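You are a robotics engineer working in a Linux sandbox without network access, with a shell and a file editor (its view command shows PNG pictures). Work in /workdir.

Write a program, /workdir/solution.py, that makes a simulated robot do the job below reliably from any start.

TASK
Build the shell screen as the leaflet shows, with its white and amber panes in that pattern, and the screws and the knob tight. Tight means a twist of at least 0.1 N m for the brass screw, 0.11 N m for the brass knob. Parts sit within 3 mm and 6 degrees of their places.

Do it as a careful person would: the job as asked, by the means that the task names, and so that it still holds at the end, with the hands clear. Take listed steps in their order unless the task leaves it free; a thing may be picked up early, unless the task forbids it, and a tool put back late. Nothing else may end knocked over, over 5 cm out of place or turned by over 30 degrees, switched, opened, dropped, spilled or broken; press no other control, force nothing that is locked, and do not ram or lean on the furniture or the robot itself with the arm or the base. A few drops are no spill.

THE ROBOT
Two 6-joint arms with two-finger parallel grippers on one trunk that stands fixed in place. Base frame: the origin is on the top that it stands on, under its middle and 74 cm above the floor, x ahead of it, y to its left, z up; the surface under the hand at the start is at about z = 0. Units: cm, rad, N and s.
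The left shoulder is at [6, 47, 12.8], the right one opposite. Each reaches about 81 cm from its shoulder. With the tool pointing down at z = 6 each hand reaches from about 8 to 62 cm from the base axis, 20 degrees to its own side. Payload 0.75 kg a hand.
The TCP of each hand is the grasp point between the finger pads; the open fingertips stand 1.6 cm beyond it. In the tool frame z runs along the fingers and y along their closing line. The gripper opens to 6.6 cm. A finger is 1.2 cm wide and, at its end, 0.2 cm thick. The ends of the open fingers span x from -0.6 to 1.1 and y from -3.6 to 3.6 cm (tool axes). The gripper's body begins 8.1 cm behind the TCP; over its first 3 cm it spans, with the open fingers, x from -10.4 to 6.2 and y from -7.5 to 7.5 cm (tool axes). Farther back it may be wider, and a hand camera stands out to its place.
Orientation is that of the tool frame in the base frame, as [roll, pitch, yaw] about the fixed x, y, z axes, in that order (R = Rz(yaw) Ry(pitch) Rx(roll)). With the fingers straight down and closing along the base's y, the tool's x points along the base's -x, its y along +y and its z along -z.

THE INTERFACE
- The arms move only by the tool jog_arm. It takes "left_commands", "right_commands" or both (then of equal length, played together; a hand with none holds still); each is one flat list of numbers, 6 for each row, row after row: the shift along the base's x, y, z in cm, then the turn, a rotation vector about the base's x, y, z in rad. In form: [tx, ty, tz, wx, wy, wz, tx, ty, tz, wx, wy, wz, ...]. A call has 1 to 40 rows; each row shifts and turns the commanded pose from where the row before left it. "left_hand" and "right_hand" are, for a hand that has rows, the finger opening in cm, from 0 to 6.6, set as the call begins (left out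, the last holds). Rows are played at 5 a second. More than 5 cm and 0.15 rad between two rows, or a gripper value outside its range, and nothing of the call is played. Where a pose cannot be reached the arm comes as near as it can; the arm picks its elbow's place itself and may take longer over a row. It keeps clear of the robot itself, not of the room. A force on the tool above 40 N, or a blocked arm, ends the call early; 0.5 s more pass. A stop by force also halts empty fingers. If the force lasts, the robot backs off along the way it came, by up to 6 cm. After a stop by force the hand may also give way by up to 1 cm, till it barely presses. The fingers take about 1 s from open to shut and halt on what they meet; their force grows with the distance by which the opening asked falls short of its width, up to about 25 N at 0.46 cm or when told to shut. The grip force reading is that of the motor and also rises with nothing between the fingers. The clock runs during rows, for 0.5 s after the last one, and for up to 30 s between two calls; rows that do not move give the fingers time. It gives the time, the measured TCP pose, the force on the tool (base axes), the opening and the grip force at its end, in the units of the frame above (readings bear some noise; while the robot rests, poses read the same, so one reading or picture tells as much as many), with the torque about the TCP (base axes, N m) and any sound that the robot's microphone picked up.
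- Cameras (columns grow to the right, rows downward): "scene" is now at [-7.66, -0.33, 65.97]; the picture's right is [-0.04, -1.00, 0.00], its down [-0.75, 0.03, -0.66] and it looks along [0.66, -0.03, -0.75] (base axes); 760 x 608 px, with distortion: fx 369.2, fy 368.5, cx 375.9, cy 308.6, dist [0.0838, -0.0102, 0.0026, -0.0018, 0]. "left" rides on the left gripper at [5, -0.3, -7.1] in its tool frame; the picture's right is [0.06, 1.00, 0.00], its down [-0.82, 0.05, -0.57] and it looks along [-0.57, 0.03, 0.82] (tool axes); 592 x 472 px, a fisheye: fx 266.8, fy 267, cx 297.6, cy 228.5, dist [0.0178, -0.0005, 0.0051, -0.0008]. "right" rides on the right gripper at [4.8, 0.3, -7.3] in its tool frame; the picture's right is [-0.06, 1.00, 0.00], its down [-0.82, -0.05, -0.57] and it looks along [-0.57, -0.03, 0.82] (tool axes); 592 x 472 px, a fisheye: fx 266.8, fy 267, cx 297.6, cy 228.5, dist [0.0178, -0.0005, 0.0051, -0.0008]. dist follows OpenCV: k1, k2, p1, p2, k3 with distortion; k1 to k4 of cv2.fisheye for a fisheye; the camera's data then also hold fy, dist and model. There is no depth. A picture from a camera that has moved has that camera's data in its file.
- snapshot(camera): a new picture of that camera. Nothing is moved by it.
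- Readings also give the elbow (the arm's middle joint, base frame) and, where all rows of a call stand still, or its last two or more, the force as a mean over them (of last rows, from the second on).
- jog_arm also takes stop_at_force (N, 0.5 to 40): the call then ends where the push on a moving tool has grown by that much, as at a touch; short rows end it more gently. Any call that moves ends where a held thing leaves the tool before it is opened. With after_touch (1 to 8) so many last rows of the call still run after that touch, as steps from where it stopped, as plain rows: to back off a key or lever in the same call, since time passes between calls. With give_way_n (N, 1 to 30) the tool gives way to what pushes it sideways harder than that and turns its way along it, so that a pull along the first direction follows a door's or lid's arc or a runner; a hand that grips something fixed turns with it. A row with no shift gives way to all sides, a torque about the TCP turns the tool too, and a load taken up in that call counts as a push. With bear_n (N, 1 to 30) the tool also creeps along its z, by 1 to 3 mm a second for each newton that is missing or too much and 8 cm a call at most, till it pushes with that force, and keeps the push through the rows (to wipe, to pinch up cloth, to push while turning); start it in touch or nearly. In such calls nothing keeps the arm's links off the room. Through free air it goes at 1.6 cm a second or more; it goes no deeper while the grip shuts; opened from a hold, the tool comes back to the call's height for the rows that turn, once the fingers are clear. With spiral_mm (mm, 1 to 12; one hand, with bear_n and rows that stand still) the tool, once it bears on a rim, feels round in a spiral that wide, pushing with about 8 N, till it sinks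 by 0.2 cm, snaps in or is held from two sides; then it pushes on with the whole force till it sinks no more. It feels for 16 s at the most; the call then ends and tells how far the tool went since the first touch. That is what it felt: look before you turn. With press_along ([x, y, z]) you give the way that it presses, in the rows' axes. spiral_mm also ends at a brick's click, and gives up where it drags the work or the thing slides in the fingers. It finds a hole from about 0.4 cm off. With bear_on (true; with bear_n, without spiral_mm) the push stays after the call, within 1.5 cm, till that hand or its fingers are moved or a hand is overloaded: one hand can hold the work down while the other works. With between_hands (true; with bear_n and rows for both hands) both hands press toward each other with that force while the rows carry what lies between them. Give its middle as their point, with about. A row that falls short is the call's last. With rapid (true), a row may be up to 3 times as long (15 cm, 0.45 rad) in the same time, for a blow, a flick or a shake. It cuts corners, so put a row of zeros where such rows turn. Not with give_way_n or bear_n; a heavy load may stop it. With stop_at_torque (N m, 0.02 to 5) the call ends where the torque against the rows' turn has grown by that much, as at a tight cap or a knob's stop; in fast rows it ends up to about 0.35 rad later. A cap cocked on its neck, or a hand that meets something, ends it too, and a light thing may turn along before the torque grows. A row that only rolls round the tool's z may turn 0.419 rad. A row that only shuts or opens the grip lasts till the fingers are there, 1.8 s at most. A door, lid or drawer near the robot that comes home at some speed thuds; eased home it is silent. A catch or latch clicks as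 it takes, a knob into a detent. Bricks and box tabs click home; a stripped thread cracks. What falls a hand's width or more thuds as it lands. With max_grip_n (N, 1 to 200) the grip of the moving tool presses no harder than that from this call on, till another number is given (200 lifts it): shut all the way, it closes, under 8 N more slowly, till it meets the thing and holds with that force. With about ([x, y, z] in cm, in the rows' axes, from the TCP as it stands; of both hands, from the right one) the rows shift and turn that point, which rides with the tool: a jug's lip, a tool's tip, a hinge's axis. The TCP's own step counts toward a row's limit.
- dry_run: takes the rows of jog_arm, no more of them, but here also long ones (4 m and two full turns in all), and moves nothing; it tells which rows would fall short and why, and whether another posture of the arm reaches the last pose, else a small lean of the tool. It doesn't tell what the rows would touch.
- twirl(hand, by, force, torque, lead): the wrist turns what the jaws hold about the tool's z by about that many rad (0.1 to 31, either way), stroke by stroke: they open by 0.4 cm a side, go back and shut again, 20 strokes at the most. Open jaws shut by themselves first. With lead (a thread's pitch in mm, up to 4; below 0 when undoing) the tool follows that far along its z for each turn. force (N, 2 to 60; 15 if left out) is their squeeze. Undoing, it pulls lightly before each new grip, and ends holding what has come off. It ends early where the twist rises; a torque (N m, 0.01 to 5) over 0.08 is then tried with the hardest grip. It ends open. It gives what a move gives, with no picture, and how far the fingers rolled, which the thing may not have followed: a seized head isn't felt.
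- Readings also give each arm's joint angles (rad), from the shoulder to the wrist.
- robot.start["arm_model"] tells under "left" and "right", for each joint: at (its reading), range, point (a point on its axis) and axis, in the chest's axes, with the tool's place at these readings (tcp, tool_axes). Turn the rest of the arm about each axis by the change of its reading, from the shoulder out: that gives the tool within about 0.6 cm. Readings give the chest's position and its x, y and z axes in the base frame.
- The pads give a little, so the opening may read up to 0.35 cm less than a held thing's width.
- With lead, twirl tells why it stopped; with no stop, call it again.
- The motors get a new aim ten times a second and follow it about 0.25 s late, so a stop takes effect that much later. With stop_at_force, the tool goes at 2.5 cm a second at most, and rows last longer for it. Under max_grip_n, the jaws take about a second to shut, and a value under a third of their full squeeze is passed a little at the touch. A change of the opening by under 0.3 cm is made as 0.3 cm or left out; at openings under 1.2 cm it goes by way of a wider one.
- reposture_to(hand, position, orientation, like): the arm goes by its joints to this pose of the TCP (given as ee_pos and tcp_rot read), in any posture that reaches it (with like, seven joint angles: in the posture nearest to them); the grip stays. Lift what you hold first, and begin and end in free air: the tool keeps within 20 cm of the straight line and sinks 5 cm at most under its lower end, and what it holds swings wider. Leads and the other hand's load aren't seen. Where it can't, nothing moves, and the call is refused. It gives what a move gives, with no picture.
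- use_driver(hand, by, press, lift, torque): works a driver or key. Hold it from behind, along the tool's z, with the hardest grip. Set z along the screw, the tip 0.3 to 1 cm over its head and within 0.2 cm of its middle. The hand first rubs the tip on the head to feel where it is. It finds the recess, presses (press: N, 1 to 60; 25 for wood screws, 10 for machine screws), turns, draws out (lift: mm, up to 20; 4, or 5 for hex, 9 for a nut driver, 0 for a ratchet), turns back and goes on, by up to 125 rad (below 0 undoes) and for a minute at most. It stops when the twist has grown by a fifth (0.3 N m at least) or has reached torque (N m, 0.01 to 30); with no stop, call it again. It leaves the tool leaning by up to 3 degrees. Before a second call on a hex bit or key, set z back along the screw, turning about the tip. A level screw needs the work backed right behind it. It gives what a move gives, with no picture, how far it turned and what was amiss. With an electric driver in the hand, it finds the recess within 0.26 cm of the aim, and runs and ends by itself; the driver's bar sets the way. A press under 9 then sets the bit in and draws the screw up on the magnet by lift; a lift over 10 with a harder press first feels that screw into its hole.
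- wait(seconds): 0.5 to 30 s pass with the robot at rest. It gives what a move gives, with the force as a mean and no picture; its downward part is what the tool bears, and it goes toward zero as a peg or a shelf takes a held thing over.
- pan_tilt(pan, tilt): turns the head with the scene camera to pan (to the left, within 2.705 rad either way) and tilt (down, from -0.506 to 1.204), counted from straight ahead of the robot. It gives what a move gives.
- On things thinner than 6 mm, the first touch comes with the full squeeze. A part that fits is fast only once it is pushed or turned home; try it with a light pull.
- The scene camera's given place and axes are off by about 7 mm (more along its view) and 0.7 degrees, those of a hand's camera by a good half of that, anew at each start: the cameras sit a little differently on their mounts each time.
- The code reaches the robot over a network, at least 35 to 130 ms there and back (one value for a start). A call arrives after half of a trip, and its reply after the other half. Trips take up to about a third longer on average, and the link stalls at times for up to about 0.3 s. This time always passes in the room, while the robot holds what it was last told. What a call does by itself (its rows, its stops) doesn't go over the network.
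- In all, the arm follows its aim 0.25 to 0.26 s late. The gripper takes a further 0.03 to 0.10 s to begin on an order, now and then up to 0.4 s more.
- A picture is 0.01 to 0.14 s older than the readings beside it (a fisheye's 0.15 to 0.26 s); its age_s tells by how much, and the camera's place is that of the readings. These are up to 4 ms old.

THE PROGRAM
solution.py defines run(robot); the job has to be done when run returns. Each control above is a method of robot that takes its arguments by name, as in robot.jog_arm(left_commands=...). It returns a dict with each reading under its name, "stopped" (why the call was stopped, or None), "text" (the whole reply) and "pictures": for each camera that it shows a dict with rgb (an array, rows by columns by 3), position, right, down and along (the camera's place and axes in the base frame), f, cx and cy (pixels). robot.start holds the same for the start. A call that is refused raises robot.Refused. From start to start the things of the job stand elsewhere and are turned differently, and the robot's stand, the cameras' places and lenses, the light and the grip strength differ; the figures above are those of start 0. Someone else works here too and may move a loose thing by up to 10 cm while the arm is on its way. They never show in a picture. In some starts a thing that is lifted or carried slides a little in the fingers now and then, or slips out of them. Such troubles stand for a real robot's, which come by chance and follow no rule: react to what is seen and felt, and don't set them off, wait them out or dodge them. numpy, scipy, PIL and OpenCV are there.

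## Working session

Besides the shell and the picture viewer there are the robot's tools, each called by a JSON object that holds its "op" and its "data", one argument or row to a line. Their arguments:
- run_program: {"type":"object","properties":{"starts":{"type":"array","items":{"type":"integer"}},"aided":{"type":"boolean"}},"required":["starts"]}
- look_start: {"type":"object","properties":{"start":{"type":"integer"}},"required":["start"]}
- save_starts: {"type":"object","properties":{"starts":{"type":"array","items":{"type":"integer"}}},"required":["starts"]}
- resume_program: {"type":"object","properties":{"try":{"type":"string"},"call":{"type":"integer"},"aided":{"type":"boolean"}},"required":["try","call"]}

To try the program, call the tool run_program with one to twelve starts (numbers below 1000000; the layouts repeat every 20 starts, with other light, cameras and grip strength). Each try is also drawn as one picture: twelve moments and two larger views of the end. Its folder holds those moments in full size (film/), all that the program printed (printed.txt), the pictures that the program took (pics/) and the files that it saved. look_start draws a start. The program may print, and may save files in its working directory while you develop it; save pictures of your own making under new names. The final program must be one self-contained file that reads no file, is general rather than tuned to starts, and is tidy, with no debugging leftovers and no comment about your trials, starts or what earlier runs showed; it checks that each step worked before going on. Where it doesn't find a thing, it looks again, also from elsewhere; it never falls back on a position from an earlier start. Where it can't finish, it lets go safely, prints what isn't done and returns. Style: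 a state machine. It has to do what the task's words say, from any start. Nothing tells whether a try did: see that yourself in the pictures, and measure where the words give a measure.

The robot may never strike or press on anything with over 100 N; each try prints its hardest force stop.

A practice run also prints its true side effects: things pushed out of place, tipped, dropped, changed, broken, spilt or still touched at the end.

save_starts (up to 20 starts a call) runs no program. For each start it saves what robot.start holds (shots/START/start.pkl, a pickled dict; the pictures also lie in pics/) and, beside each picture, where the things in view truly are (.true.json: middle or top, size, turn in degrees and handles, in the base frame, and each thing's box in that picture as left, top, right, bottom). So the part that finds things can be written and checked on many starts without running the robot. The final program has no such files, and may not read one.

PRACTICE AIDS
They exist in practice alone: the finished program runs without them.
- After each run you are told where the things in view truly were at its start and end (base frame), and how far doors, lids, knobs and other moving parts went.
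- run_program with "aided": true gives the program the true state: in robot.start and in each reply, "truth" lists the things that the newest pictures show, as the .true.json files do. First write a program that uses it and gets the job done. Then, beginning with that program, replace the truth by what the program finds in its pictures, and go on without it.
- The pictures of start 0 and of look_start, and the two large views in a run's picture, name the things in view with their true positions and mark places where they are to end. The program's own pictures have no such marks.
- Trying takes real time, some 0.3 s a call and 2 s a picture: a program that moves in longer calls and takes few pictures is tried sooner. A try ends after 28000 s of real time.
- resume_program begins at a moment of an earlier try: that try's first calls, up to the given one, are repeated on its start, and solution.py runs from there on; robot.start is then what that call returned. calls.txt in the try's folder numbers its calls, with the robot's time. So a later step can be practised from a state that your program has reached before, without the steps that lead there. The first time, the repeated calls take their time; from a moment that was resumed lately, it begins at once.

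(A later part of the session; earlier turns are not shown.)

```bash
cd /workdir; cat src/a_base.py; cat src/dev.py; cat src/x14.py; cat build.py; cat tmp/sum.sh
```

```text
"""Builds the shell screen: posts, lower panes, cross bars, upper panes, rail, screws, knob.

The head camera finds each thing roughly. The hand cameras then fit its edges to a model, both
where it lies and in the fingers. Sightings of the frame keep the arms calibrated. A state machine
(class Job) takes the parts through the leaflet's order and checks each step. A part that was moved
or has fallen is searched for, picked up as it lies and, if need be, set upright in the other hand.

Units are cm and rad. A pose is a 4 x 4 matrix, in the base frame unless said otherwise.
"""
import itertools
from collections import namedtuple
from enum import Enum

import cv2
import numpy as np
from scipy.linalg import block_diag
from scipy.spatial import ConvexHull
from scipy.spatial.transform import Rotation


class Trouble(Exception):
    """A step did not work out."""


# ---------------------------------------------------------------------------------------------
# Rigid motions
# ---------------------------------------------------------------------------------------------

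def twist(six):
    """The pose for a shift and a rotation vector."""
    matrix = np.eye(4)
    matrix[:3, 3] = six[:3]
    matrix[:3, :3] = Rotation.from_rotvec(six[3:]).as_matrix()
    return matrix


def untwist(matrix):
    return np.r_[matrix[:3, 3], Rotation.from_matrix(matrix[:3, :3]).as_rotvec()]


def pose(x=0.0, y=0.0, z=0.0, yaw=0.0):
    return twist([x, y, z, 0, 0, yaw])


def inverse(matrix):
    return np.linalg.inv(matrix)


def carry(matrix, points):
    return np.asarray(points) @ matrix[:3, :3].T + matrix[:3, 3]


def adjoint(matrix):
    """Maps a small twist in a pose's own axes to the same motion in its parent's axes."""
    turn = matrix[:3, :3]
    return np.block([[turn, np.cross(matrix[:3, 3], turn.T).T], [np.zeros((3, 3)), turn]])


def gap(goal, start):
    """The shift and the turn, in base axes, that lead from one pose to another."""
    turn = Rotation.from_matrix(goal[:3, :3] @ start[:3, :3].T)
    return np.r_[goal[:3, 3] - start[:3, 3], turn.as_rotvec()]


def nudged(matrix, six):
    """A pose after a shift and a turn in base axes."""
    return pose(*matrix[:3, 3]) @ twist(six) @ pose(*-matrix[:3, 3]) @ matrix


def heading(matrix):
    return np.arctan2(matrix[1, 0], matrix[0, 0])


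def tilt_of(matrix):
    return np.arccos(min(1, abs(matrix[2, 2])))


def levelled(matrix):
    return pose(*matrix[:3, 3], heading(matrix))


def wrap(angle):
    return (angle + np.pi) % (2 * np.pi) - np.pi


def direction(angle):
    return np.array([np.cos(angle), np.sin(angle)])


def spread(*sigmas):
    return np.diag(np.square(sigmas))


def raised(matrix, height):
    return pose(z=height) @ matrix


HALF_TURN = pose(yaw=np.pi)
DOWNWARD = twist([0, 0, 0, 0, np.pi, 0])


def hand(x=0.0, y=0.0, z=0.0, yaw=0.0, tilt=0.0):
    """A tool pose with the fingers down. The camera looks towards yaw; tilt swings them that way."""
    return pose(x, y, z, yaw) @ twist([0, 0, 0, 0, -tilt, 0]) @ DOWNWARD


# ---------------------------------------------------------------------------------------------
# Models of the things, as convex pieces. The origin is under the middle, x runs lengthwise.
# ---------------------------------------------------------------------------------------------

NOTHING, WOOD, HOLE, BRASS, WHITE, AMBER, PINE, BLACK, STEEL, HANDLE, TABLE, SHADE = range(12)

TRAY_FLOOR = 0.4
BASE_TOP = 2.91
POST_TOP = 16.8
POST_LENGTH = 15.7
TENON = 1.81
BAY = 6.74
END_POST = 10.4
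SCREW_HOLE = 10.58
BAR_HEIGHT = 1.55
RAIL_HEIGHT = 1.68
STUD_TOP = 2.85
SHANK = 1.56
SCREW_HEAD = 0.47


def box(x0, x1, y0, y1, z0, z1, material=WOOD):
    return np.array(list(itertools.product((x0, x1), (y0, y1), (z0, z1))), float), material


def slab(half_x, half_y, z0, z1, material=WOOD):
    return box(-half_x, half_x, -half_y, half_y, z0, z1, material)


def rod(x, profile, material):
    """An upright round piece; the profile lists radius and height."""
    angles = np.arange(20) * np.pi / 10
    return np.array([(x + r * np.cos(a), r * np.sin(a), z) for r, z in profile for a in angles]), material


def cheeks(x0, x1, z0, z1):
    """The two walls of a groove with its flared mouth."""
    outline = ((0.8, z0), (0.16, z0), (0.16, z1 - 1.0), (0.54, z1), (0.8, z1))
    return [(np.array([(x, side * y, z) for x in (x0, x1) for y, z in outline]), WOOD) for side in (1, -1)]


def moved(pieces, matrix):
    return [(carry(matrix, corners), material) for corners, material in pieces]


def both_ends(pieces):
    return pieces + moved(pieces, HALF_TURN)


def pane(material):
    outline = ((2.8, 0.0), (3.0, 0.2), (3.0, 5.8), (2.8, 6.0))
    return [(np.array([(s * x, y, z) for s in (1, -1) for y in (-0.125, 0.125) for x, z in outline]), material)]


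FRAME = [slab(12.14, 4.4, 0.79, BASE_TOP), slab(12.5, 5.0, 0.22, 0.79)] + both_ends(
    [box(9.82, 11.41, -0.8, 0.8, BASE_TOP, POST_TOP), *cheeks(9.36, 9.82, BASE_TOP, POST_TOP),
     box(2.89, 3.85, -0.82, 0.82, BASE_TOP - 0.01, BASE_TOP + 0.002, HOLE),
     rod(SCREW_HOLE, [(0.315, POST_TOP - 0.01), (0.315, POST_TOP + 0.002)], HOLE)])
POST = [slab(0.3, 0.8, TENON, POST_LENGTH), slab(0.44, 0.76, 0.1, TENON)] + both_ends(
    cheeks(0.3, 0.74, TENON, POST_LENGTH))
BAR = [slab(2.5, 0.575, 0, BAR_HEIGHT)] + both_ends([box(2.5, 2.98, -0.125, 0.125, 0, BAR_HEIGHT)])
RAIL = [slab(12.05, 1.256, 0, RAIL_HEIGHT), rod(0, [(0.28, RAIL_HEIGHT), (0.28, STUD_TOP)], BRASS)] + both_ends(
    [rod(SCREW_HOLE, [(0.34, RAIL_HEIGHT - 0.01), (0.34, RAIL_HEIGHT + 0.002)], HOLE)])
SCREW = [rod(0, [(0.3, 0), (0.3, SHANK)], BRASS), rod(0, [(0.54, SHANK), (0.54, 1.93), (0.4, 2.03)], BRASS)]
KNOB = [rod(0, [(1.31, 0), (1.31, 1.5), (1.22, 1.75), (1.08, 1.92), (0.1, 2.8)], BRASS)]
SHAFT = [rod(0, [(0.14, 0), (0.265, 0.3), (0.265, 1.4)], BLACK), rod(0, [(0.28, 1.4), (0.28, 4.25)], STEEL)]
DRIVER = SHAFT + [rod(0, [(1.28, 4.25), (1.41, 4.5), (1.32, 5.4)], BRASS),
                  rod(0, [(1.32, 5.4), (1.69, 6.43), (1.74, 8.67)], BLACK),
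                  rod(0, [(1.74, 8.67), (1.41, 9.15), (0.7, 9.5)], BRASS)]

# One finger in the tool frame, y counted from its pad: its outline as the hand camera sees it,
# and hulls of all that it hides.
FINGER_OUTLINE = np.array([(1.66, 1.84, -2.47), (1.19, 0.79, -0.07), (0.89, 0.02, 1.53),
                           (-0.11, -0.01, 1.45), (-2.1, 0.55, -3.95)])
FINGER_HULLS = [np.r_[FINGER_OUTLINE, [(-2.35, 0.65, -5.0), (1.9, 2.4, -4.5)]],
                np.array([(1.85 + 0.85 * np.cos(a), y, -5.05 + 0.85 * np.sin(a))
                          for a in np.arange(12) * np.pi / 6 for y in (0.75, 3.1)]
                         + list(itertools.product((-1.9, 2.2), (0.77, 3.1), (-5.7, -7.5))))]
FINGERTIP = 1.55


class Shape:
    """Convex pieces with points strewn along their edges. Cover hides edges but offers none."""

    SPACING = 0.08

    def __init__(self, pieces, cover=()):
        self.pieces = pieces
        self.solids = []
        for corners, material in [*pieces, *cover]:
            planes = ConvexHull(corners).equations
            self.solids.append((planes[np.unique(planes.round(5), axis=0, return_index=True)[1]], material))
        strewn = [edge for corners, _ in pieces for edge in self._edges(corners)]
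        self.points, self.tangents, self.faces = map(np.concatenate, zip(*strewn))

    def contains(self, points):
        return np.any([(points @ planes[:, :3].T + planes[:, 3]).max(-1) < 0 for planes, _ in self.solids], 0)

    def _edges(self, corners):
        hull = ConvexHull(corners)
        normals = hull.equations[:, :3]
        for i, neighbours in enumerate(hull.neighbors):
            for j in neighbours[neighbours > i]:
                a, b = corners[np.intersect1d(hull.simplices[i], hull.simplices[j])]
                length = np.linalg.norm(b - a)
                if normals[i] @ normals[j] < 0.9999 and length > 0.05:
                    count = max(1, round(length / self.SPACING))
                    yield (a + np.outer((np.arange(count) + 0.5) / count, b - a),
                           np.tile((b - a) / length, (count, 1)), np.tile(normals[[i, j]], (count, 1, 1)))


def cast(origin, rays, bodies):
    """What each ray meets first among bodies (shape, pose): distance, material and normal."""
    count = len(rays)
    distance, materials, normals = np.full(count, 1e3), np.full(count, NOTHING), np.zeros((count, 3))
    for shape, place in bodies:
        start, ways = carry(inverse(place), origin), rays @ place[:3, :3]
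        for planes, material in shape.solids:
            slope = ways @ planes[:, :3].T
            slope[np.abs(slope) < 1e-9] = 1e-9
            crossing = -(planes[:, :3] @ start + planes[:, 3]) / slope
            entries = np.where(slope < 0, crossing, -np.inf)
            entry = entries.max(1)
            hit = (entry > 0) & (entry < np.where(slope > 0, crossing, np.inf).min(1)) & (entry < distance - 1e-6)
            distance[hit], materials[hit] = entry[hit], material
            normals[hit] = planes[entries[hit].argmax(1), :3] @ place[:3, :3].T
    return distance, materials, normals




# ============================ DEV ONLY ============================
import pickle as _pk, time as _time, traceback as _tb, base64 as _b64, zlib as _zl
np.set_printoptions(precision=2, suppress=True, linewidth=200)
_LAST = []; _LOG = []; _TRUTH = {}; _N = [0]; _FITS = []; _T0 = _time.time()
def P(m):
    e = Rotation.from_matrix(m[:3, :3]).as_euler('xyz', degrees=True)
    return f"({m[0,3]:.2f},{m[1,3]:.2f},{m[2,3]:.2f}|{e[0]:.1f},{e[1]:.1f},{e[2]:.1f})"
def H(m): return P(m @ DOWNWARD)
def D(d): return f"[{d[0]:.2f} {d[1]:.2f} {d[2]:.2f}|{np.degrees(d[3]):.1f} {np.degrees(d[4]):.1f} {np.degrees(d[5]):.1f}]"
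class _Spy:
    def __init__(s, robot): s._r = robot; s.start = robot.start; s.Refused = robot.Refused; s.last = robot.start
    def __getattr__(s, name):
        f = getattr(s._r, name)
        def call(**kw):
            r = f(**kw); _N[0] += 1
            if name != 'snapshot' and name != 'dry_run':
                s.last = r
                extra = [l for l in r['text'].split('\n') if not l.startswith(('left', 'right', 'time_s', 'chest', 'head pan'))]
                extra = [l for l in extra if not l.startswith('stops so far') and l != r['stopped']]
                if extra or r['stopped']: print('   #%d' % _N[0], name, 'STOP' if r['stopped'] else '', (r['stopped'] or '')[:110], ' / '.join(extra)[:300])
            if name == 'dry_run': print('   #%d dry' % _N[0], r['text'][:90].replace('\n', ' / '))
            if r.get('truth'): _TRUTH['t'] = r['truth']
            return r
        return call
_fit0, _align0, _view0, _follow0 = fit, align_edges, View.__init__, Arm.follow
_Rec = namedtuple('_Rec', 'n picture marks camera')
def _vinit(s, picture, camera):
    _view0(s, picture, camera); s.n = _N[0]; s.marks = []; _FITS.append(_Rec(s.n, dict(picture, rgb=cv2.imencode('.png', picture['rgb'])[1]), s.marks, camera))
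View.__init__ = _vinit
def align_edges(view, edges, place, guess, covariance):
    f = _align0(view, edges, place, guess, covariance)
    view.marks.append((None, view.project(carry(f.pose, edges.points)).astype(np.float32), f.score)); _LAST.append((f, view.marks[-1]))
    return f
def fit(view, shape, guess, covariance, others=()):
    _LAST.clear(); f = _fit0(view, shape, guess, covariance, others)
    drop = [id(m) for g, m in _LAST if g is not f]; view.marks[:] = [m for m in view.marks if id(m) not in drop]
    name = next((k for k, v in globals().items() if v is shape.pieces or (isinstance(v, Stand) and v.shape is shape)), None) or getattr(shape, 'name', len(shape.pieces))
    if view.fisheye or _VERB: print(f'   #{view.n} fit {name} score {f.score:.2f} at {P(f.pose)} moved {D(untwist(inverse(guess) @ f.pose))} sd {D(np.sqrt(np.diag(f.covariance)))}')
    _LOG.append(dict(n=view.n, camera=view.camera.copy(), hidden=np.packbits(view.hidden), name=name, shape=(shape.pieces, getattr(shape, 'cover', ())), guess=guess, cov=covariance, others=[(s.pieces, getattr(s, 'cover', ()), p) for s, p in others], pose=f.pose, score=f.score))
    return f
_shape0 = Shape.__init__
def _sinit(s, pieces, cover=()): _shape0(s, pieces, cover); s.cover = cover
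Shape.__init__ = _sinit
_VERB = 0
def _follow(s, path, **kw):
    try: _follow0(s, path, **kw)
    finally:
        r = s.robot.last
        print(f"   #{_N[0]} {s.side} -> {H(path[-1])} err {D(gap(s.tool, path[-1]))} F {r[s.side + '_ft_force']} w {s.width} {'T' if kw.get('touching') else ''}")
Arm.follow = _follow
def _tr(name):
    return [(t['centre'], t['yaw'], t['tilt']) for t in _TRUTH.get('t', []) if name in t['name']]
def _tz(arm):
    r = arm.robot.last
    return -Rotation.from_euler('xyz', r[arm.side + '_tcp_rot']).as_matrix()[:, 2] @ r[arm.side + '_torque']
def _after(cls, name, show):
    f = getattr(cls, name)
    def g(s, *a, **kw):
        n = _N[0]; r = f(s, *a, **kw); print(f'   #{_N[0]} {name}', show(s, a, kw, r, _N[0] - n)); return r
    setattr(cls, name, g)
def _foot(j):
    m = inverse(j.seat) @ j.arm.tool @ j.held
    return f"foot {m[0,3]:.2f} {m[1,3]:.2f} {j.foot() - j.kind.entry:.2f} rot {np.degrees(untwist(m)[3:])} held {j.held[:3, 3]} {_tr(j.kind.name.replace('screwdriver', 'screw')) if j.kind.twist else ''}"
_after(Job, 'sight_both', lambda j, a, kw, r, n: _foot(j))
_after(Job, 'aim', lambda j, a, kw, r, n: f'{np.array(a[0])} calls {n} ' + _foot(j))
_after(Job, "find_held", lambda j, a, kw, r, n: f"held {P(DOWNWARD @ j.held)} " + (str(_tr("driver")) if j.kind is SCREWDRIVER else ""))
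_after(Job, 'choose_berths', lambda j, a, kw, r, n: {k: P(v) for k, v in j.berths.items()})
_after(Job, 'drive', lambda j, a, kw, r, n: f'{r} ' + _foot(j))
_after(Arm, 'dip', lambda s, a, kw, r, n: f"{a[0]:.2f} {H(s.tool)} F {s.robot.last[s.side + '_ft_force']}")
_after(Arm, 'bear_down', lambda s, a, kw, r, n: f"{H(a[1][0])} .. {H(a[1][-1])} at {H(s.tool)} w {s.width} F {s.robot.last[s.side + '_ft_force']}")
_after(Arm, 'grip', lambda s, a, kw, r, n: f"{a} w {s.width} force {s.robot.last[s.side + '_grip_force']}")
_after(Arm, 'roll', lambda s, a, kw, r, n: f"{a[:2]} {kw} -> {r} at {s.joints[ROLL]:.2f} Tz {_tz(s):.3f} {H(s.tool)} w {s.width} {_tr('screw') + _tr('knob') if a[0] < 0 else ''}")
_ff0 = Arm.fit_fingers
def _ff(s, c):
    try: return _ff0(s, c)
    finally: print('   fingers', s.side, 'score %.2f' % _FITS[-1].marks[-1][2], D(untwist(inverse(s.given_mount) @ s.mount)))
Arm.fit_fingers = _ff
def _dump():
    pics = {}
    for v in _FITS:
        pics[v.n] = dict(v.picture, marks=v.marks, camera=v.camera)
    _pk.dump((pics, _LOG), open('fits.pkl', 'wb'))
    print('calls', _N[0], 'real', round(_time.time() - _T0))

# dev: closed loop, deliberate drops at chosen steps
def _things(name):
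    key = {'screw': 'brass screw'}.get(name, name)
    return [(t['centre'], t['yaw'], t['tilt']) for t in _TRUTH.get('t', []) if key in t['name'] and not any(w in t['name'] for w in ('rack', 'holder', 'block'))]
def _drop(job, u):
    rng = np.random.default_rng(int(abs(job.robot.start['left_ee_pos'][0]) * 100) + job.done + _SEED)
    arm, kind, start = job.arm, job.kind, job.arm.tool
    hover = hand(*job.seat[:2, 3], 26.5, heading(start @ DOWNWARD)) if kind is SCREWDRIVER else job.over_seat(kind.entry + 1.6)
    top = raised(start, max(0, hover[2, 3] + 0.8 - start[2, 3]))
    shake = np.r_[0, 0, 0, rng.normal(0, 0.08, 3).clip(-.12, .12)]
    if u < 0: goal = [nudged(raised(start, (-u - 0.1) * (top[2, 3] - start[2, 3])), shake + np.r_[rng.normal(0, .2, 2), 0, 0, 0, 0])]
    else:
        end = raised(hover, 0.8)
        if kind is GROOVED_POST:
            side = job.over_seat(kind.entry + 2.4, (0, 8 * arm.sign))
            goal = [arm.leaning(top), side, nudged(job.over_seat(kind.entry + 2.4, (0, 25 * arm.sign * (1 - u))), 1.5 * shake)]
        else:
            way = list(arm._glide(arm.leaning(top), end, 0.3))
            at = min(way, key=lambda w: abs(np.linalg.norm(gap(w, way[0])[:2]) - u * np.linalg.norm(gap(way[-1], way[0])[:2])))
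            goal = [arm.leaning(top), nudged(at, shake)]
    arm.move(*map(arm.leaning, goal))
    arm.grip(min(6.6, kind.thickness + 2))
    arm.move(arm.leaning(raised(arm.tool, 2)))
    job.robot.snapshot(camera='scene')
    print('   DROPPED', job.done, kind.name, u, _things(kind.name))
    raise Trouble('dev drop')
def _hook(name):
    real = getattr(Job, name)
    def g(job):
        plan = _PLANS.get(tuple(job.robot.start.get('left_ee_pos', ())), _PLAN)
        if job.done in plan and job.kind is job.step.kind: _drop(job, plan.pop(job.done))
        return real(job)
    setattr(Job, name, g)
_hook('carry'); _hook('stand_up')
_after(Job, 'locate', lambda j, a, kw, r, n: f"LOCATE spot {a[1]} lie {[l is r[1] for l in LIES[j.kind.name]].index(True)} {r[0]:.2f} {P(r[2])} truth {_things(j.kind.name)}")
_after(Job, 'best_lie', lambda j, a, kw, r, n: f"{[l is r[1] for l in LIES[j.kind.name]].index(True)} {r[0].score:.2f} {P(r[0].pose)}")
_after(Job, 'approach', lambda j, a, kw, r, n: f"APPROACH ways {len(a[0])} on_frame {a[1]} -> {r} {P(j.place)} lean {D(untwist(j.lean))}")
_PLANS, _PLAN, _SEED = {}, {}, 0
#!/usr/bin/env python3
"""build.py [-u UNTIL] [-r RUN CALL] [-x extra.py] [-f]"""
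import argparse,pickle,base64,zlib,glob
p=argparse.ArgumentParser();p.add_argument('-u',type=int,default=99);p.add_argument('-r',nargs=2);p.add_argument('-x');p.add_argument('-f',action='store_true');a=p.parse_args()
rd=lambda f:open('/workdir/src/'+f).read()
s='\n\n'.join(rd(f).rstrip('\n')+'\n' for f in ['a_base.py','b_vision.py','c_arm.py','d_job.py'])
if not a.f:
    res=None
    if a.r:
        st=pickle.load(open(glob.glob(f'/workdir/runs/{a.r[0]}*/states.pkl')[0],'rb')); n,b,*e=st[int(a.r[1])]
        pics=pickle.load(open(glob.glob(f'/workdir/runs/{a.r[0]}*/fits.pkl')[0],'rb'))[0]
        k=e[0] if e else max([k for k,v in st.items() if v[0]=='find' and k<=int(a.r[1])] or [-9])+1
        pic=None
        if k in pics:
            q={x:y for x,y in pics[k].items() if x in ('model','f','fy','cx','cy','dist')}; q['dist']=[float(v) for v in q['dist']]; q['rgb']=pics[k]['rgb'].tobytes()
            pic=base64.b64encode(pickle.dumps((k,q))).decode()
        res=(int(a.r[1]),n,base64.b64encode(zlib.compress(b)).decode(),pic); print('resume at',n,'earlier',k,pic and q['model'])
    s+=rd('dev.py')+f'_UNTIL = {a.u}\n_RESUME = {res!r}\n'+rd('x2.py')+(rd(a.x) if a.x else '')
open('/workdir/solution.py','w').write(s); compile(s,'solution.py','exec')
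#!/bin/bash
# sum.sh RUN : troubles, sounds, drives
for d in /workdir/runs/$1*; do echo "--- $d $(tail -1 $d/printed.txt)"; grep -nE "^[A-Z_]+:|heard|^Not done|Traceback|Error|STOP" $d/printed.txt | grep -v "torque grew" | cut -c1-170; grep -E " drive " $d/printed.txt | awk '{printf "%s:%s ", $1, $3} END {print ""}'; done
```

```bash
cd /workdir; ls runs | tail -22; grep -nE "bear_down|STOP|^[A-Z_]+:|^==" runs/059*/printed.txt | cut -c1-230 | head -70
```

```text
047_start3
048_start3
049_start3
050_start1
050_start3
051_start33
051_start34
051_start35
051_start36
051_start37
051_start38
052_start15
052_start19
053_start3
053_start7
053_start9
054_start7
055_start9
056_start9
057_start9
058_start9
059_start9
1:== #694 t=1494 SEARCH step 8 amber pane frame (24.08,2.79,0.00|0.0,0.0,3.6)
96:== #780 t=1575 GRASP step 8 amber pane frame (23.06,-3.00,0.01|-0.0,-0.0,-16.0)
102:   #787 bear_down (5.66,32.52,2.34|0.6,16.8,-109.1) .. (5.66,32.52,2.34|0.6,16.8,-109.1) at (5.61,32.43,1.90|0.4,16.4,-109.1) w 0.0 F [-0.2, -0.9, 8.0]
103:GRASP: the fingers missed the amber pane
104:== #787 t=1590 RECOVER step 8 amber pane frame (23.06,-3.00,0.01|-0.0,-0.0,-16.0)
108:== #791 t=1600 SEARCH step 8 amber pane frame (23.11,-3.08,-0.00|0.0,0.0,-15.8)
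183:== #857 t=1627 GRASP step 8 amber pane frame (23.11,-3.08,-0.00|0.0,0.0,-15.8)
189:   #864 bear_down (5.52,32.60,2.34|-0.2,17.2,-109.6) .. (5.52,32.60,2.34|-0.2,17.2,-109.6) at (5.46,32.38,1.88|-0.1,16.8,-109.8) w 0.0 F [-0.3, -1.3, 8.8]
190:GRASP: the fingers missed the amber pane
191:== #864 t=1643 RECOVER step 8 amber pane frame (23.11,-3.08,-0.00|0.0,0.0,-15.8)
195:== #868 t=1653 SEARCH step 8 amber pane frame (23.10,-3.08,-0.00|0.0,0.0,-15.8)
270:== #934 t=1680 GRASP step 8 amber pane frame (23.10,-3.08,-0.00|0.0,0.0,-15.8)
275:   #940 bear_down (5.48,32.62,2.34|0.1,17.2,-109.1) .. (5.48,32.62,2.34|0.1,17.2,-109.1) at (5.44,32.42,1.88|0.2,16.5,-109.0) w 0.0 F [-0.6, -0.4, 6.8]
276:GRASP: the fingers missed the amber pane
277:== #940 t=1694 RECOVER step 8 amber pane frame (23.10,-3.08,-0.00|0.0,0.0,-15.8)
281:== #944 t=1704 SEARCH step 8 amber pane frame (23.11,-3.09,-0.00|0.0,0.0,-15.8)
354:== #1008 t=1732 GRASP step 8 amber pane frame (23.11,-3.09,-0.00|0.0,0.0,-15.8)
360:   #1015 bear_down (5.30,32.59,2.34|0.1,16.9,-110.5) .. (5.30,32.59,2.34|0.1,16.9,-110.5) at (5.20,32.36,1.91|-0.1,16.7,-110.4) w 0.0 F [-0.2, 0.2, 8.2]
361:GRASP: the fingers missed the amber pane
362:== #1015 t=1748 RECOVER step 8 amber pane frame (23.11,-3.09,-0.00|0.0,0.0,-15.8)
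366:== #1019 t=1758 SEARCH step 8 amber pane frame (23.11,-3.09,-0.00|0.0,0.0,-15.7)
439:== #1083 t=1786 GRASP step 8 amber pane frame (23.11,-3.09,-0.00|0.0,0.0,-15.7)
444:   #1089 bear_down (5.26,32.60,2.32|0.0,16.6,-110.9) .. (5.26,32.60,2.32|0.0,16.6,-110.9) at (5.15,32.44,1.89|-0.0,16.0,-111.2) w 0.0 F [-0.2, -1.1, 8.8]
445:GRASP: the fingers missed the amber pane
446:== #1089 t=1801 RECOVER step 8 amber pane frame (23.11,-3.09,-0.00|0.0,0.0,-15.7)
450:== #1093 t=1811 SEARCH step 8 amber pane frame (23.10,-3.08,-0.00|0.0,0.0,-15.8)
523:== #1157 t=1840 GRASP step 8 amber pane frame (23.10,-3.08,-0.00|0.0,0.0,-15.8)
530:   #1165 bear_down (5.12,32.55,2.34|0.2,17.1,-111.3) .. (5.12,32.55,2.34|0.2,17.1,-111.3) at (5.10,32.40,1.90|0.2,16.6,-111.2) w 0.0 F [-0.3, -1.4, 9.6]
531:GRASP: the fingers missed the amber pane
532:== #1165 t=1857 RECOVER step 8 amber pane frame (23.10,-3.08,-0.00|0.0,0.0,-15.8)
536:== #1169 t=1867 SEARCH step 8 amber pane frame (23.10,-3.09,-0.00|0.0,0.0,-15.8)
609:== #1233 t=1895 GRASP step 8 amber pane frame (23.10,-3.09,-0.00|0.0,0.0,-15.8)
615:   #1240 bear_down (5.00,32.53,2.31|-0.1,16.9,-112.5) .. (5.00,32.53,2.31|-0.1,16.9,-112.5) at (4.92,32.27,1.88|-0.1,16.5,-112.5) w 5.93 F [-0.2, -0.9, 7.9]
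616:   #1241 jog_arm STOP stopped in row 2 (left hand): the force on the tool passed its limit at 50 N (the readings are from after the  
618:GRASP: the left arm was stopped: stopped in row 2 (left hand): the force on the tool passed its limit at 50 N (the readings are from after the stop); the commanded pose is now the measured one
619:== #1241 t=1910 RECOVER step 8 amber pane frame (23.10,-3.09,-0.00|0.0,0.0,-15.8)
624:== #1246 t=1922 SEARCH step 8 amber pane frame (23.10,-3.08,-0.00|0.0,0.0,-15.8)
697:== #1310 t=1948 GRASP step 8 amber pane frame (23.10,-3.08,-0.00|0.0,0.0,-15.8)
702:   #1316 bear_down (5.06,32.54,2.32|-0.1,16.9,-112.3) .. (5.06,32.54,2.32|-0.1,16.9,-112.3) at (5.07,32.33,1.89|0.0,16.4,-112.4) w 0.0 F [0.5, -0.1, 8.9]
703:GRASP: the fingers missed the amber pane
704:== #1316 t=1963 GIVE_UP step 8 amber pane frame (23.10,-3.08,-0.00|0.0,0.0,-15.8)
708:== #1319 t=1973 FINISH step 8 amber pane frame (23.10,-3.08,-0.00|0.0,0.0,-15.8)
```

```bash
cd /workdir; grep -nE "bear_down|touch_down" runs/05[2-8]*/printed.txt | cut -c1-260; grep -nE "^==|DROPPED|^[A-Z_]+:" runs/053_start3/printed.txt | cut -c1-200 | sed -n 1,110p
```

```text
runs/057_start9/printed.txt:52:   #1404 bear_down (37.48,-11.72,1.92|-0.0,-17.2,83.9) .. (37.48,-11.72,1.92|-0.0,-17.2,83.9) at (37.56,-11.33,1.72|-0.6,-18.1,84.5) w 0.35 F [0.4, 1.5, 5.5]
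1:== #0 t=0 CALIBRATE step 0 post frame (0.00,0.00,0.00|0.0,0.0,0.0)
29:== #28 t=62 PARK step 0 post frame (33.05,-2.47,0.00|-0.0,0.0,-88.5)
50:== #48 t=117 FIND step 0 post frame (23.23,2.98,-0.00|-0.0,0.0,15.5)
68:== #52 t=124 GRASP step 0 post frame (23.23,2.98,-0.00|-0.0,0.0,15.5)
95:   DROPPED 0 post 0.93 [([7.8, 9.3, 0.8], -104.0, 90), ([38.8, 19.7, 8.3], -87.0, 0)]
96:CARRY: dev drop
97:== #63 t=147 RECOVER step 0 post frame (23.23,2.98,-0.00|-0.0,0.0,15.5)
102:== #68 t=158 SEARCH step 0 post frame (23.41,3.18,0.00|-0.0,-0.0,15.4)
129:== #78 t=185 GRASP step 0 post frame (23.41,3.18,0.00|-0.0,-0.0,15.4)
142:== #89 t=203 PARK step 0 post frame (23.41,3.18,0.00|-0.0,-0.0,15.4)
154:== #100 t=236 HAND_OVER step 0 post frame (23.59,-2.96,0.00|0.0,0.0,-17.4)
170:== #113 t=270 PARK step 0 post frame (23.59,-2.96,0.00|0.0,0.0,-17.4)
171:== #113 t=270 CARRY step 0 post frame (23.59,-2.96,0.00|0.0,0.0,-17.4)
181:== #118 t=284 INSERT step 0 post frame (23.65,-2.85,0.01|0.1,-0.0,-17.5)
260:== #185 t=372 CHECK step 0 post frame (23.66,-2.84,0.01|0.1,-0.0,-17.7)
266:== #189 t=386 PARK step 1 post frame (23.59,-2.79,0.01|0.1,-0.0,-17.7)
288:== #210 t=437 FIND step 1 post frame (22.75,2.82,-0.00|-0.0,0.0,16.2)
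306:== #214 t=444 GRASP step 1 post frame (22.75,2.82,-0.00|-0.0,0.0,16.2)
330:== #221 t=456 CARRY step 1 post frame (22.75,2.82,-0.00|-0.0,0.0,16.2)
340:== #226 t=469 INSERT step 1 post frame (22.63,3.03,-0.02|-0.1,-0.0,16.3)
359:== #240 t=489 CHECK step 1 post frame (22.64,3.07,-0.02|-0.0,-0.0,16.4)
365:== #244 t=500 PARK step 2 white pane frame (22.70,3.06,-0.02|-0.0,-0.0,16.5)
366:== #244 t=500 FIND step 2 white pane frame (22.70,3.06,-0.02|-0.0,-0.0,16.5)
370:== #248 t=506 GRASP step 2 white pane frame (22.70,3.06,-0.02|-0.0,-0.0,16.5)
383:   DROPPED 2 white pane -0.1 [([17.0, 28.6, 1.1], -87.0, 109), ([26.2, 30.0, 3.4], -87.0, 0), ([30.2, 30.2, 3.4], -87.0, 0)]
384:CARRY: dev drop
385:== #259 t=523 RECOVER step 2 white pane frame (22.70,3.06,-0.02|-0.0,-0.0,16.5)
390:== #264 t=533 SEARCH step 2 white pane frame (22.70,2.98,0.00|-0.0,-0.0,16.5)
409:== #274 t=557 GRASP step 2 white pane frame (22.70,2.98,0.00|-0.0,-0.0,16.5)
423:== #286 t=577 PARK step 2 white pane frame (22.70,2.98,0.00|-0.0,-0.0,16.5)
436:== #298 t=608 HAND_OVER step 2 white pane frame (22.78,-3.23,-0.00|0.0,-0.0,-15.7)
457:== #316 t=649 PARK step 2 white pane frame (22.78,-3.23,-0.00|0.0,-0.0,-15.7)
458:== #316 t=649 CARRY step 2 white pane frame (22.78,-3.23,-0.00|0.0,-0.0,-15.7)
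467:== #320 t=656 INSERT step 2 white pane frame (22.93,-3.23,0.01|0.1,-0.0,-15.6)
486:== #336 t=683 CHECK step 2 white pane frame (22.97,-3.18,0.01|0.1,0.0,-15.7)
492:== #340 t=695 PARK step 3 amber pane frame (22.98,-3.20,0.01|0.1,0.0,-15.8)
503:== #350 t=722 FIND step 3 amber pane frame (23.41,2.91,-0.02|0.0,-0.0,15.4)
507:== #354 t=728 GRASP step 3 amber pane frame (23.41,2.91,-0.02|0.0,-0.0,15.4)
517:== #361 t=739 CARRY step 3 amber pane frame (23.41,2.91,-0.02|0.0,-0.0,15.4)
526:== #365 t=752 INSERT step 3 amber pane frame (23.39,3.08,-0.03|0.0,-0.0,15.5)
545:== #377 t=772 CHECK step 3 amber pane frame (23.37,3.11,-0.03|0.0,-0.0,15.6)
551:== #381 t=784 PARK step 4 white pane frame (23.30,3.11,-0.03|0.0,-0.0,15.7)
552:== #381 t=784 FIND step 4 white pane frame (23.30,3.11,-0.03|0.0,-0.0,15.7)
556:== #385 t=790 GRASP step 4 white pane frame (23.30,3.11,-0.03|0.0,-0.0,15.7)
570:   DROPPED 4 white pane 0.92 [([16.9, 1.2, 6.0], -165.0, 180), ([26.2, 30.0, 3.4], -87.0, 0), ([39.9, 8.1, 0.1], -90.0, 90)]
571:CARRY: dev drop
572:== #396 t=811 RECOVER step 4 white pane frame (23.30,3.11,-0.03|0.0,-0.0,15.7)
577:== #401 t=822 SEARCH step 4 white pane frame (23.39,2.97,0.00|0.0,-0.0,15.5)
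596:== #411 t=848 GRASP step 4 white pane frame (23.39,2.97,0.00|0.0,-0.0,15.5)
609:== #422 t=865 PARK step 4 white pane frame (23.39,2.97,0.00|0.0,-0.0,15.5)
622:== #434 t=898 HAND_OVER step 4 white pane frame (23.29,-3.05,0.00|0.0,-0.0,-16.2)
641:== #450 t=935 PARK step 4 white pane frame (23.29,-3.05,0.00|0.0,-0.0,-16.2)
642:== #450 t=935 CARRY step 4 white pane frame (23.29,-3.05,0.00|0.0,-0.0,-16.2)
651:== #454 t=943 INSERT step 4 white pane frame (23.40,-3.06,0.00|0.1,0.0,-16.4)
670:== #465 t=962 CHECK step 4 white pane frame (23.42,-3.07,-0.00|0.1,0.0,-16.4)
676:== #469 t=974 PARK step 5 cross bar frame (23.40,-3.03,-0.00|0.1,0.0,-16.2)
677:== #469 t=974 FIND step 5 cross bar frame (23.40,-3.03,-0.00|0.1,0.0,-16.2)
680:== #473 t=980 GRASP step 5 cross bar frame (23.40,-3.03,-0.00|0.1,0.0,-16.2)
694:   DROPPED 5 cross bar 0.93 [([34.6, -29.5, 1.2], -90.0, 0), ([29.8, -29.2, 1.2], -99.0, 0), ([17.1, -4.1, 3.8], 158.0, 0)]
695:CARRY: dev drop
696:== #485 t=1003 RECOVER step 5 cross bar frame (23.40,-3.03,-0.00|0.1,0.0,-16.2)
701:== #490 t=1014 SEARCH step 5 cross bar frame (23.35,-3.13,0.00|0.0,-0.0,-16.2)
714:== #497 t=1025 DRAG step 5 cross bar frame (23.35,-3.13,0.00|0.0,-0.0,-16.2)
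730:DRAG: the right arm fell short
731:== #512 t=1064 RECOVER step 5 cross bar frame (23.35,-3.13,0.00|0.0,-0.0,-16.2)
735:RECOVER: the right arm fell short
736:== #515 t=1069 RECOVER step 5 cross bar frame (23.35,-3.13,0.00|0.0,-0.0,-16.2)
740:RECOVER: the right arm fell short
741:== #518 t=1074 RECOVER step 5 cross bar frame (23.35,-3.13,0.00|0.0,-0.0,-16.2)
745:RECOVER: the right arm fell short
746:== #521 t=1079 RECOVER step 5 cross bar frame (23.35,-3.13,0.00|0.0,-0.0,-16.2)
750:RECOVER: the right arm fell short
751:== #524 t=1084 RECOVER step 5 cross bar frame (23.35,-3.13,0.00|0.0,-0.0,-16.2)
755:RECOVER: the right arm fell short
756:== #527 t=1089 RECOVER step 5 cross bar frame (23.35,-3.13,0.00|0.0,-0.0,-16.2)
760:RECOVER: the right arm fell short
761:== #530 t=1094 RECOVER step 5 cross bar frame (23.35,-3.13,0.00|0.0,-0.0,-16.2)
765:RECOVER: the right arm fell short
766:== #533 t=1099 GIVE_UP step 5 cross bar frame (23.35,-3.13,0.00|0.0,-0.0,-16.2)
770:GIVE_UP: the right arm fell short
771:== #536 t=1103 GIVE_UP step 5 cross bar frame (23.35,-3.13,0.00|0.0,-0.0,-16.2)
775:GIVE_UP: the right arm fell short
776:== #539 t=1108 GIVE_UP step 5 cross bar frame (23.35,-3.13,0.00|0.0,-0.0,-16.2)
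780:GIVE_UP: the right arm fell short
781:== #542 t=1113 GIVE_UP step 5 cross bar frame (23.35,-3.13,0.00|0.0,-0.0,-16.2)
785:GIVE_UP: the right arm fell short
786:== #545 t=1118 GIVE_UP step 5 cross bar frame (23.35,-3.13,0.00|0.0,-0.0,-16.2)
790:GIVE_UP: the right arm fell short
791:== #548 t=1122 GIVE_UP step 5 cross bar frame (23.35,-3.13,0.00|0.0,-0.0,-16.2)
795:GIVE_UP: the right arm fell short
796:== #551 t=1127 GIVE_UP step 5 cross bar frame (23.35,-3.13,0.00|0.0,-0.0,-16.2)
800:GIVE_UP: the right arm fell short
801:== #554 t=1132 GIVE_UP step 5 cross bar frame (23.35,-3.13,0.00|0.0,-0.0,-16.2)
805:GIVE_UP: the right arm fell short
```

```bash
cd /workdir; sed -n 96,103p runs/059_start9/printed.txt | cut -c1-260; sed -n 609,623p runs/059_start9/printed.txt | cut -c1-420; grep -n "^1240\|^1241\|^1239" runs/059_start9/calls.txt | cut -c1-900; sed -n 596,609p runs/053_start3/printed.txt | cut -c1-220; sed -n 44,58p runs/057_start9/printed.txt | cut -c1-220
```

```text
== #780 t=1575 GRASP step 8 amber pane frame (23.06,-3.00,0.01|-0.0,-0.0,-16.0)
   #781 left -> (5.35,31.69,5.19|0.7,16.9,-109.1) err [-0.01 -0.16 0.02|-0.3 0.3 0.1] F [0.7, 4.3, 0.2] w 6.59 
   #782 fit 1 score 1.00 at (5.79,32.85,0.22|0.6,-0.3,-109.3) moved [-0.01 -0.02 0.02|-0.1 -0.0 0.0] sd [0.01 0.01 0.02|0.4 0.4 0.2]
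   #783 left -> (5.57,32.31,3.10|0.6,16.8,-109.1) err [-0.00 -0.15 -0.06|0.1 -0.1 -0.1] F [-0.8, -3.2, 1.1] w 6.59 
   #784 left -> (5.66,32.52,2.34|0.6,16.8,-109.1) err [-0.11 -0.03 -0.09|-0.0 0.0 -0.3] F [-0.1, -3.5, -0.1] w 6.59 
   #785 left -> (5.66,32.52,2.34|0.6,16.8,-109.1) err [-0.03 0.03 -0.01|0.1 -0.1 0.0] F [-0.6, -0.1, -1.6] w 6.59 
   #787 bear_down (5.66,32.52,2.34|0.6,16.8,-109.1) .. (5.66,32.52,2.34|0.6,16.8,-109.1) at (5.61,32.43,1.90|0.4,16.4,-109.1) w 0.0 F [-0.2, -0.9, 8.0]
GRASP: the fingers missed the amber pane
== #1233 t=1895 GRASP step 8 amber pane frame (23.10,-3.09,-0.00|0.0,0.0,-15.8)
   #1234 left -> (4.69,31.70,5.21|-0.1,16.9,-112.4) err [-0.08 -0.17 0.09|-0.2 0.0 0.2] F [-0.5, -1.7, 0.9] w 6.59 
   #1235 fit 1 score 1.00 at (5.13,32.86,0.20|-0.1,-0.3,-112.5) moved [-0.01 -0.03 -0.03|0.0 -0.0 -0.1] sd [0.01 0.01 0.02|0.4 0.4 0.2]
   #1236 left -> (4.91,32.32,3.08|-0.1,16.9,-112.5) err [-0.03 -0.05 -0.15|-0.2 -0.1 -0.2] F [0.0, 0.3, -1.0] w 6.59 
   #1237 left -> (5.00,32.53,2.31|-0.1,16.9,-112.5) err [-0.08 -0.10 -0.06|0.1 -0.0 -0.2] F [-0.9, -3.1, 0.6] w 6.59 
   #1238 left -> (5.00,32.53,2.31|-0.1,16.9,-112.5) err [-0.03 -0.08 -0.07|0.1 -0.0 0.0] F [0.2, 0.5, -1.5] w 6.59 
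   #1240 bear_down (5.00,32.53,2.31|-0.1,16.9,-112.5) .. (5.00,32.53,2.31|-0.1,16.9,-112.5) at (4.92,32.27,1.88|-0.1,16.5,-112.5) w 5.93 F [-0.2, -0.9, 7.9]
   #1241 jog_arm STOP stopped in row 2 (left hand): the force on the tool passed its limit at 50 N (the readings are from after the  
   #1241 left -> (4.92,32.27,5.88|-0.1,16.5,-112.5) err [0.04 0.03 -3.93|0.1 -0.3 0.2] F [0.6, 0.2, 2.0] w 4.6 
GRASP: the left arm was stopped: stopped in row 2 (left hand): the force on the tool passed its limit at 50 N (the readings are from after the stop); the commanded pose is now the measured one
== #1241 t=1910 RECOVER step 8 amber pane frame (23.10,-3.09,-0.00|0.0,0.0,-15.8)
   #1242 grip (0,) w 0.0 force 12.0
   #1243 grip (1.5,) w 1.48 force 0.0
   #1244 grip (6.6,) w 6.47 force 0.0
   #1245 left -> (22.00,31.00,26.00|0.0,-0.0,-34.4) err [0.09 0.36 -0.06|-0.1 0.5 -0.1] F [-2.0, 0.3, -4.6] w 1.48 
1239:1239 1906.1 s jog_arm
1240:1240 1908.6 s jog_arm
1241:1241 1909.5 s jog_arm
== #411 t=848 GRASP step 4 white pane frame (23.39,2.97,0.00|0.0,-0.0,15.5)
   #412 left -> (40.99,8.46,5.18|0.2,8.7,1.0) err [0.19 0.03 0.07|-0.4 -0.1 -0.0] F [2.6, -2.4, -1.2] w 6.55 
   #413 fit 1 score 1.00 at (39.92,8.40,0.04|0.2,0.0,0.9) moved [-0.04 -0.06 -0.02|-0.0 -0.0 -0.0] sd [0.01 0.01 0.02|0.4 0.3 0.2]
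   #414 left -> (40.62,8.40,2.99|0.2,8.6,0.9) err [0.05 -0.05 0.15|-0.1 -0.1 -0.1] F [6.0, -5.3, 0.5] w 6.55 
   #415 left -> (40.50,8.41,2.20|0.2,8.6,0.9) err [-0.01 0.14 -0.10|0.1 0.3 0.1] F [-4.8, 5.1, -2.5] w 6.55 
   #416 left -> (40.50,8.41,2.20|0.2,8.6,0.9) err [0.03 0.02 -0.08|0.1 -0.1 -0.1] F [-1.0, 0.3, -1.3] w 6.55 
   #417 left -> (40.49,8.43,1.87|0.3,8.5,0.9) err [0.02 -0.00 0.07|-0.2 0.0 0.1] F [0.5, -0.2, -1.2] w 6.55 T
   #418 left -> (40.45,8.43,1.62|0.3,8.5,0.9) err [-0.09 0.10 0.00|0.0 0.2 0.2] F [-1.3, 0.6, -1.1] w 6.55 T
   #419 left -> (40.42,8.43,1.38|0.3,8.5,0.9) err [0.01 -0.05 0.18|-0.4 -0.0 0.1] F [-2.5, 2.6, -1.5] w 6.55 T
   #420 grip (0, 12) w 5.94 force 9.8
   #421 left -> (40.44,8.32,5.58|-0.3,8.4,0.9) err [-0.08 0.05 -0.36|0.1 0.1 0.2] F [9.6, -10.1, 0.6] w 5.94 
   #422 fit 1 score 0.97 at (36.82,8.27,3.80|90.3,0.1,91.2) moved [-0.01 -0.02 -0.01|0.3 0.1 0.1] sd [0.01 0.03 0.01|0.4 0.2 0.4]
   #422 find_held held (-3.27,-0.01,-1.92|81.8,-0.1,90.1) 
== #422 t=865 PARK step 4 white pane frame (23.39,2.97,0.00|0.0,-0.0,15.5)
   #1397 dry every row is in reach
   #1398 right -> (37.32,-13.48,7.67|0.0,-17.2,84.0) err [-0.11 0.15 0.07|0.1 -0.2 0.1] F [1.4, 2.4, -0.6] w 3.59 
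   #1398 approach APPROACH ways 1 on_frame False -> True (37.58,-11.00,-0.25|0.0,0.0,84.0) lean [0.00 0.00 0.00|0.0 0.0 0.0]
== #1398 t=2574 GRASP step 13 screw frame (23.46,3.05,0.00|-0.0,0.0,4.3)
   #1399 right -> (37.41,-12.60,4.80|-0.0,-17.2,84.0) err [-0.00 -0.22 -0.12|-0.4 0.2 -0.1] F [-3.6, -2.6, -3.2] w 1.6 
   #1400 fit 2 score 0.94 at (37.56,-11.00,-0.27|-0.0,-0.0,83.9) moved [-0.00 0.02 -0.02|-0.0 -0.0 -0.1] sd [0.06 0.01 0.07|0.4 0.4 1.0]
   #1401 right -> (37.45,-11.96,2.68|-0.0,-17.2,83.9) err [-0.09 0.05 0.04|-0.1 0.1 0.1] F [-4.1, -3.3, -2.3] w 1.6 
   #1402 right -> (37.48,-11.72,1.92|-0.0,-17.2,83.9) err [-0.03 -0.03 -0.13|-0.2 0.1 0.1] F [-2.3, -1.1, -2.2] w 1.6 
   #1404 bear_down (37.48,-11.72,1.92|-0.0,-17.2,83.9) .. (37.48,-11.72,1.92|-0.0,-17.2,83.9) at (37.56,-11.33,1.72|-0.6,-18.1,84.5) w 0.35 F [0.4, 1.5, 5.5]
   #1405 right -> (37.56,-11.33,5.72|-0.6,-18.1,84.5) err [-0.12 -0.35 -0.91|-0.9 0.8 -0.1] F [-2.7, -2.6, -3.2] w 0.35 
   #1406 find_held held (-1.17,0.00,-1.40|99.6,-0.0,90.0) 
== #1406 t=2589 PARK step 13 screw frame (23.46,3.05,0.00|-0.0,0.0,4.3)
== #1406 t=2589 HAND_OVER step 13 screw frame (23.46,3.05,0.00|-0.0,0.0,4.3)
   #1407 right -> (20.00,0.00,28.00|0.0,-49.8,90.0) err [-0.20 -0.22 0.62|0.6 -0.1 -0.2] F [0.4, 2.9, 2.4] w 0.35 
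   #1408 find_held held (-1.17,0.00,-1.40|99.6,-0.0,90.0) 
```

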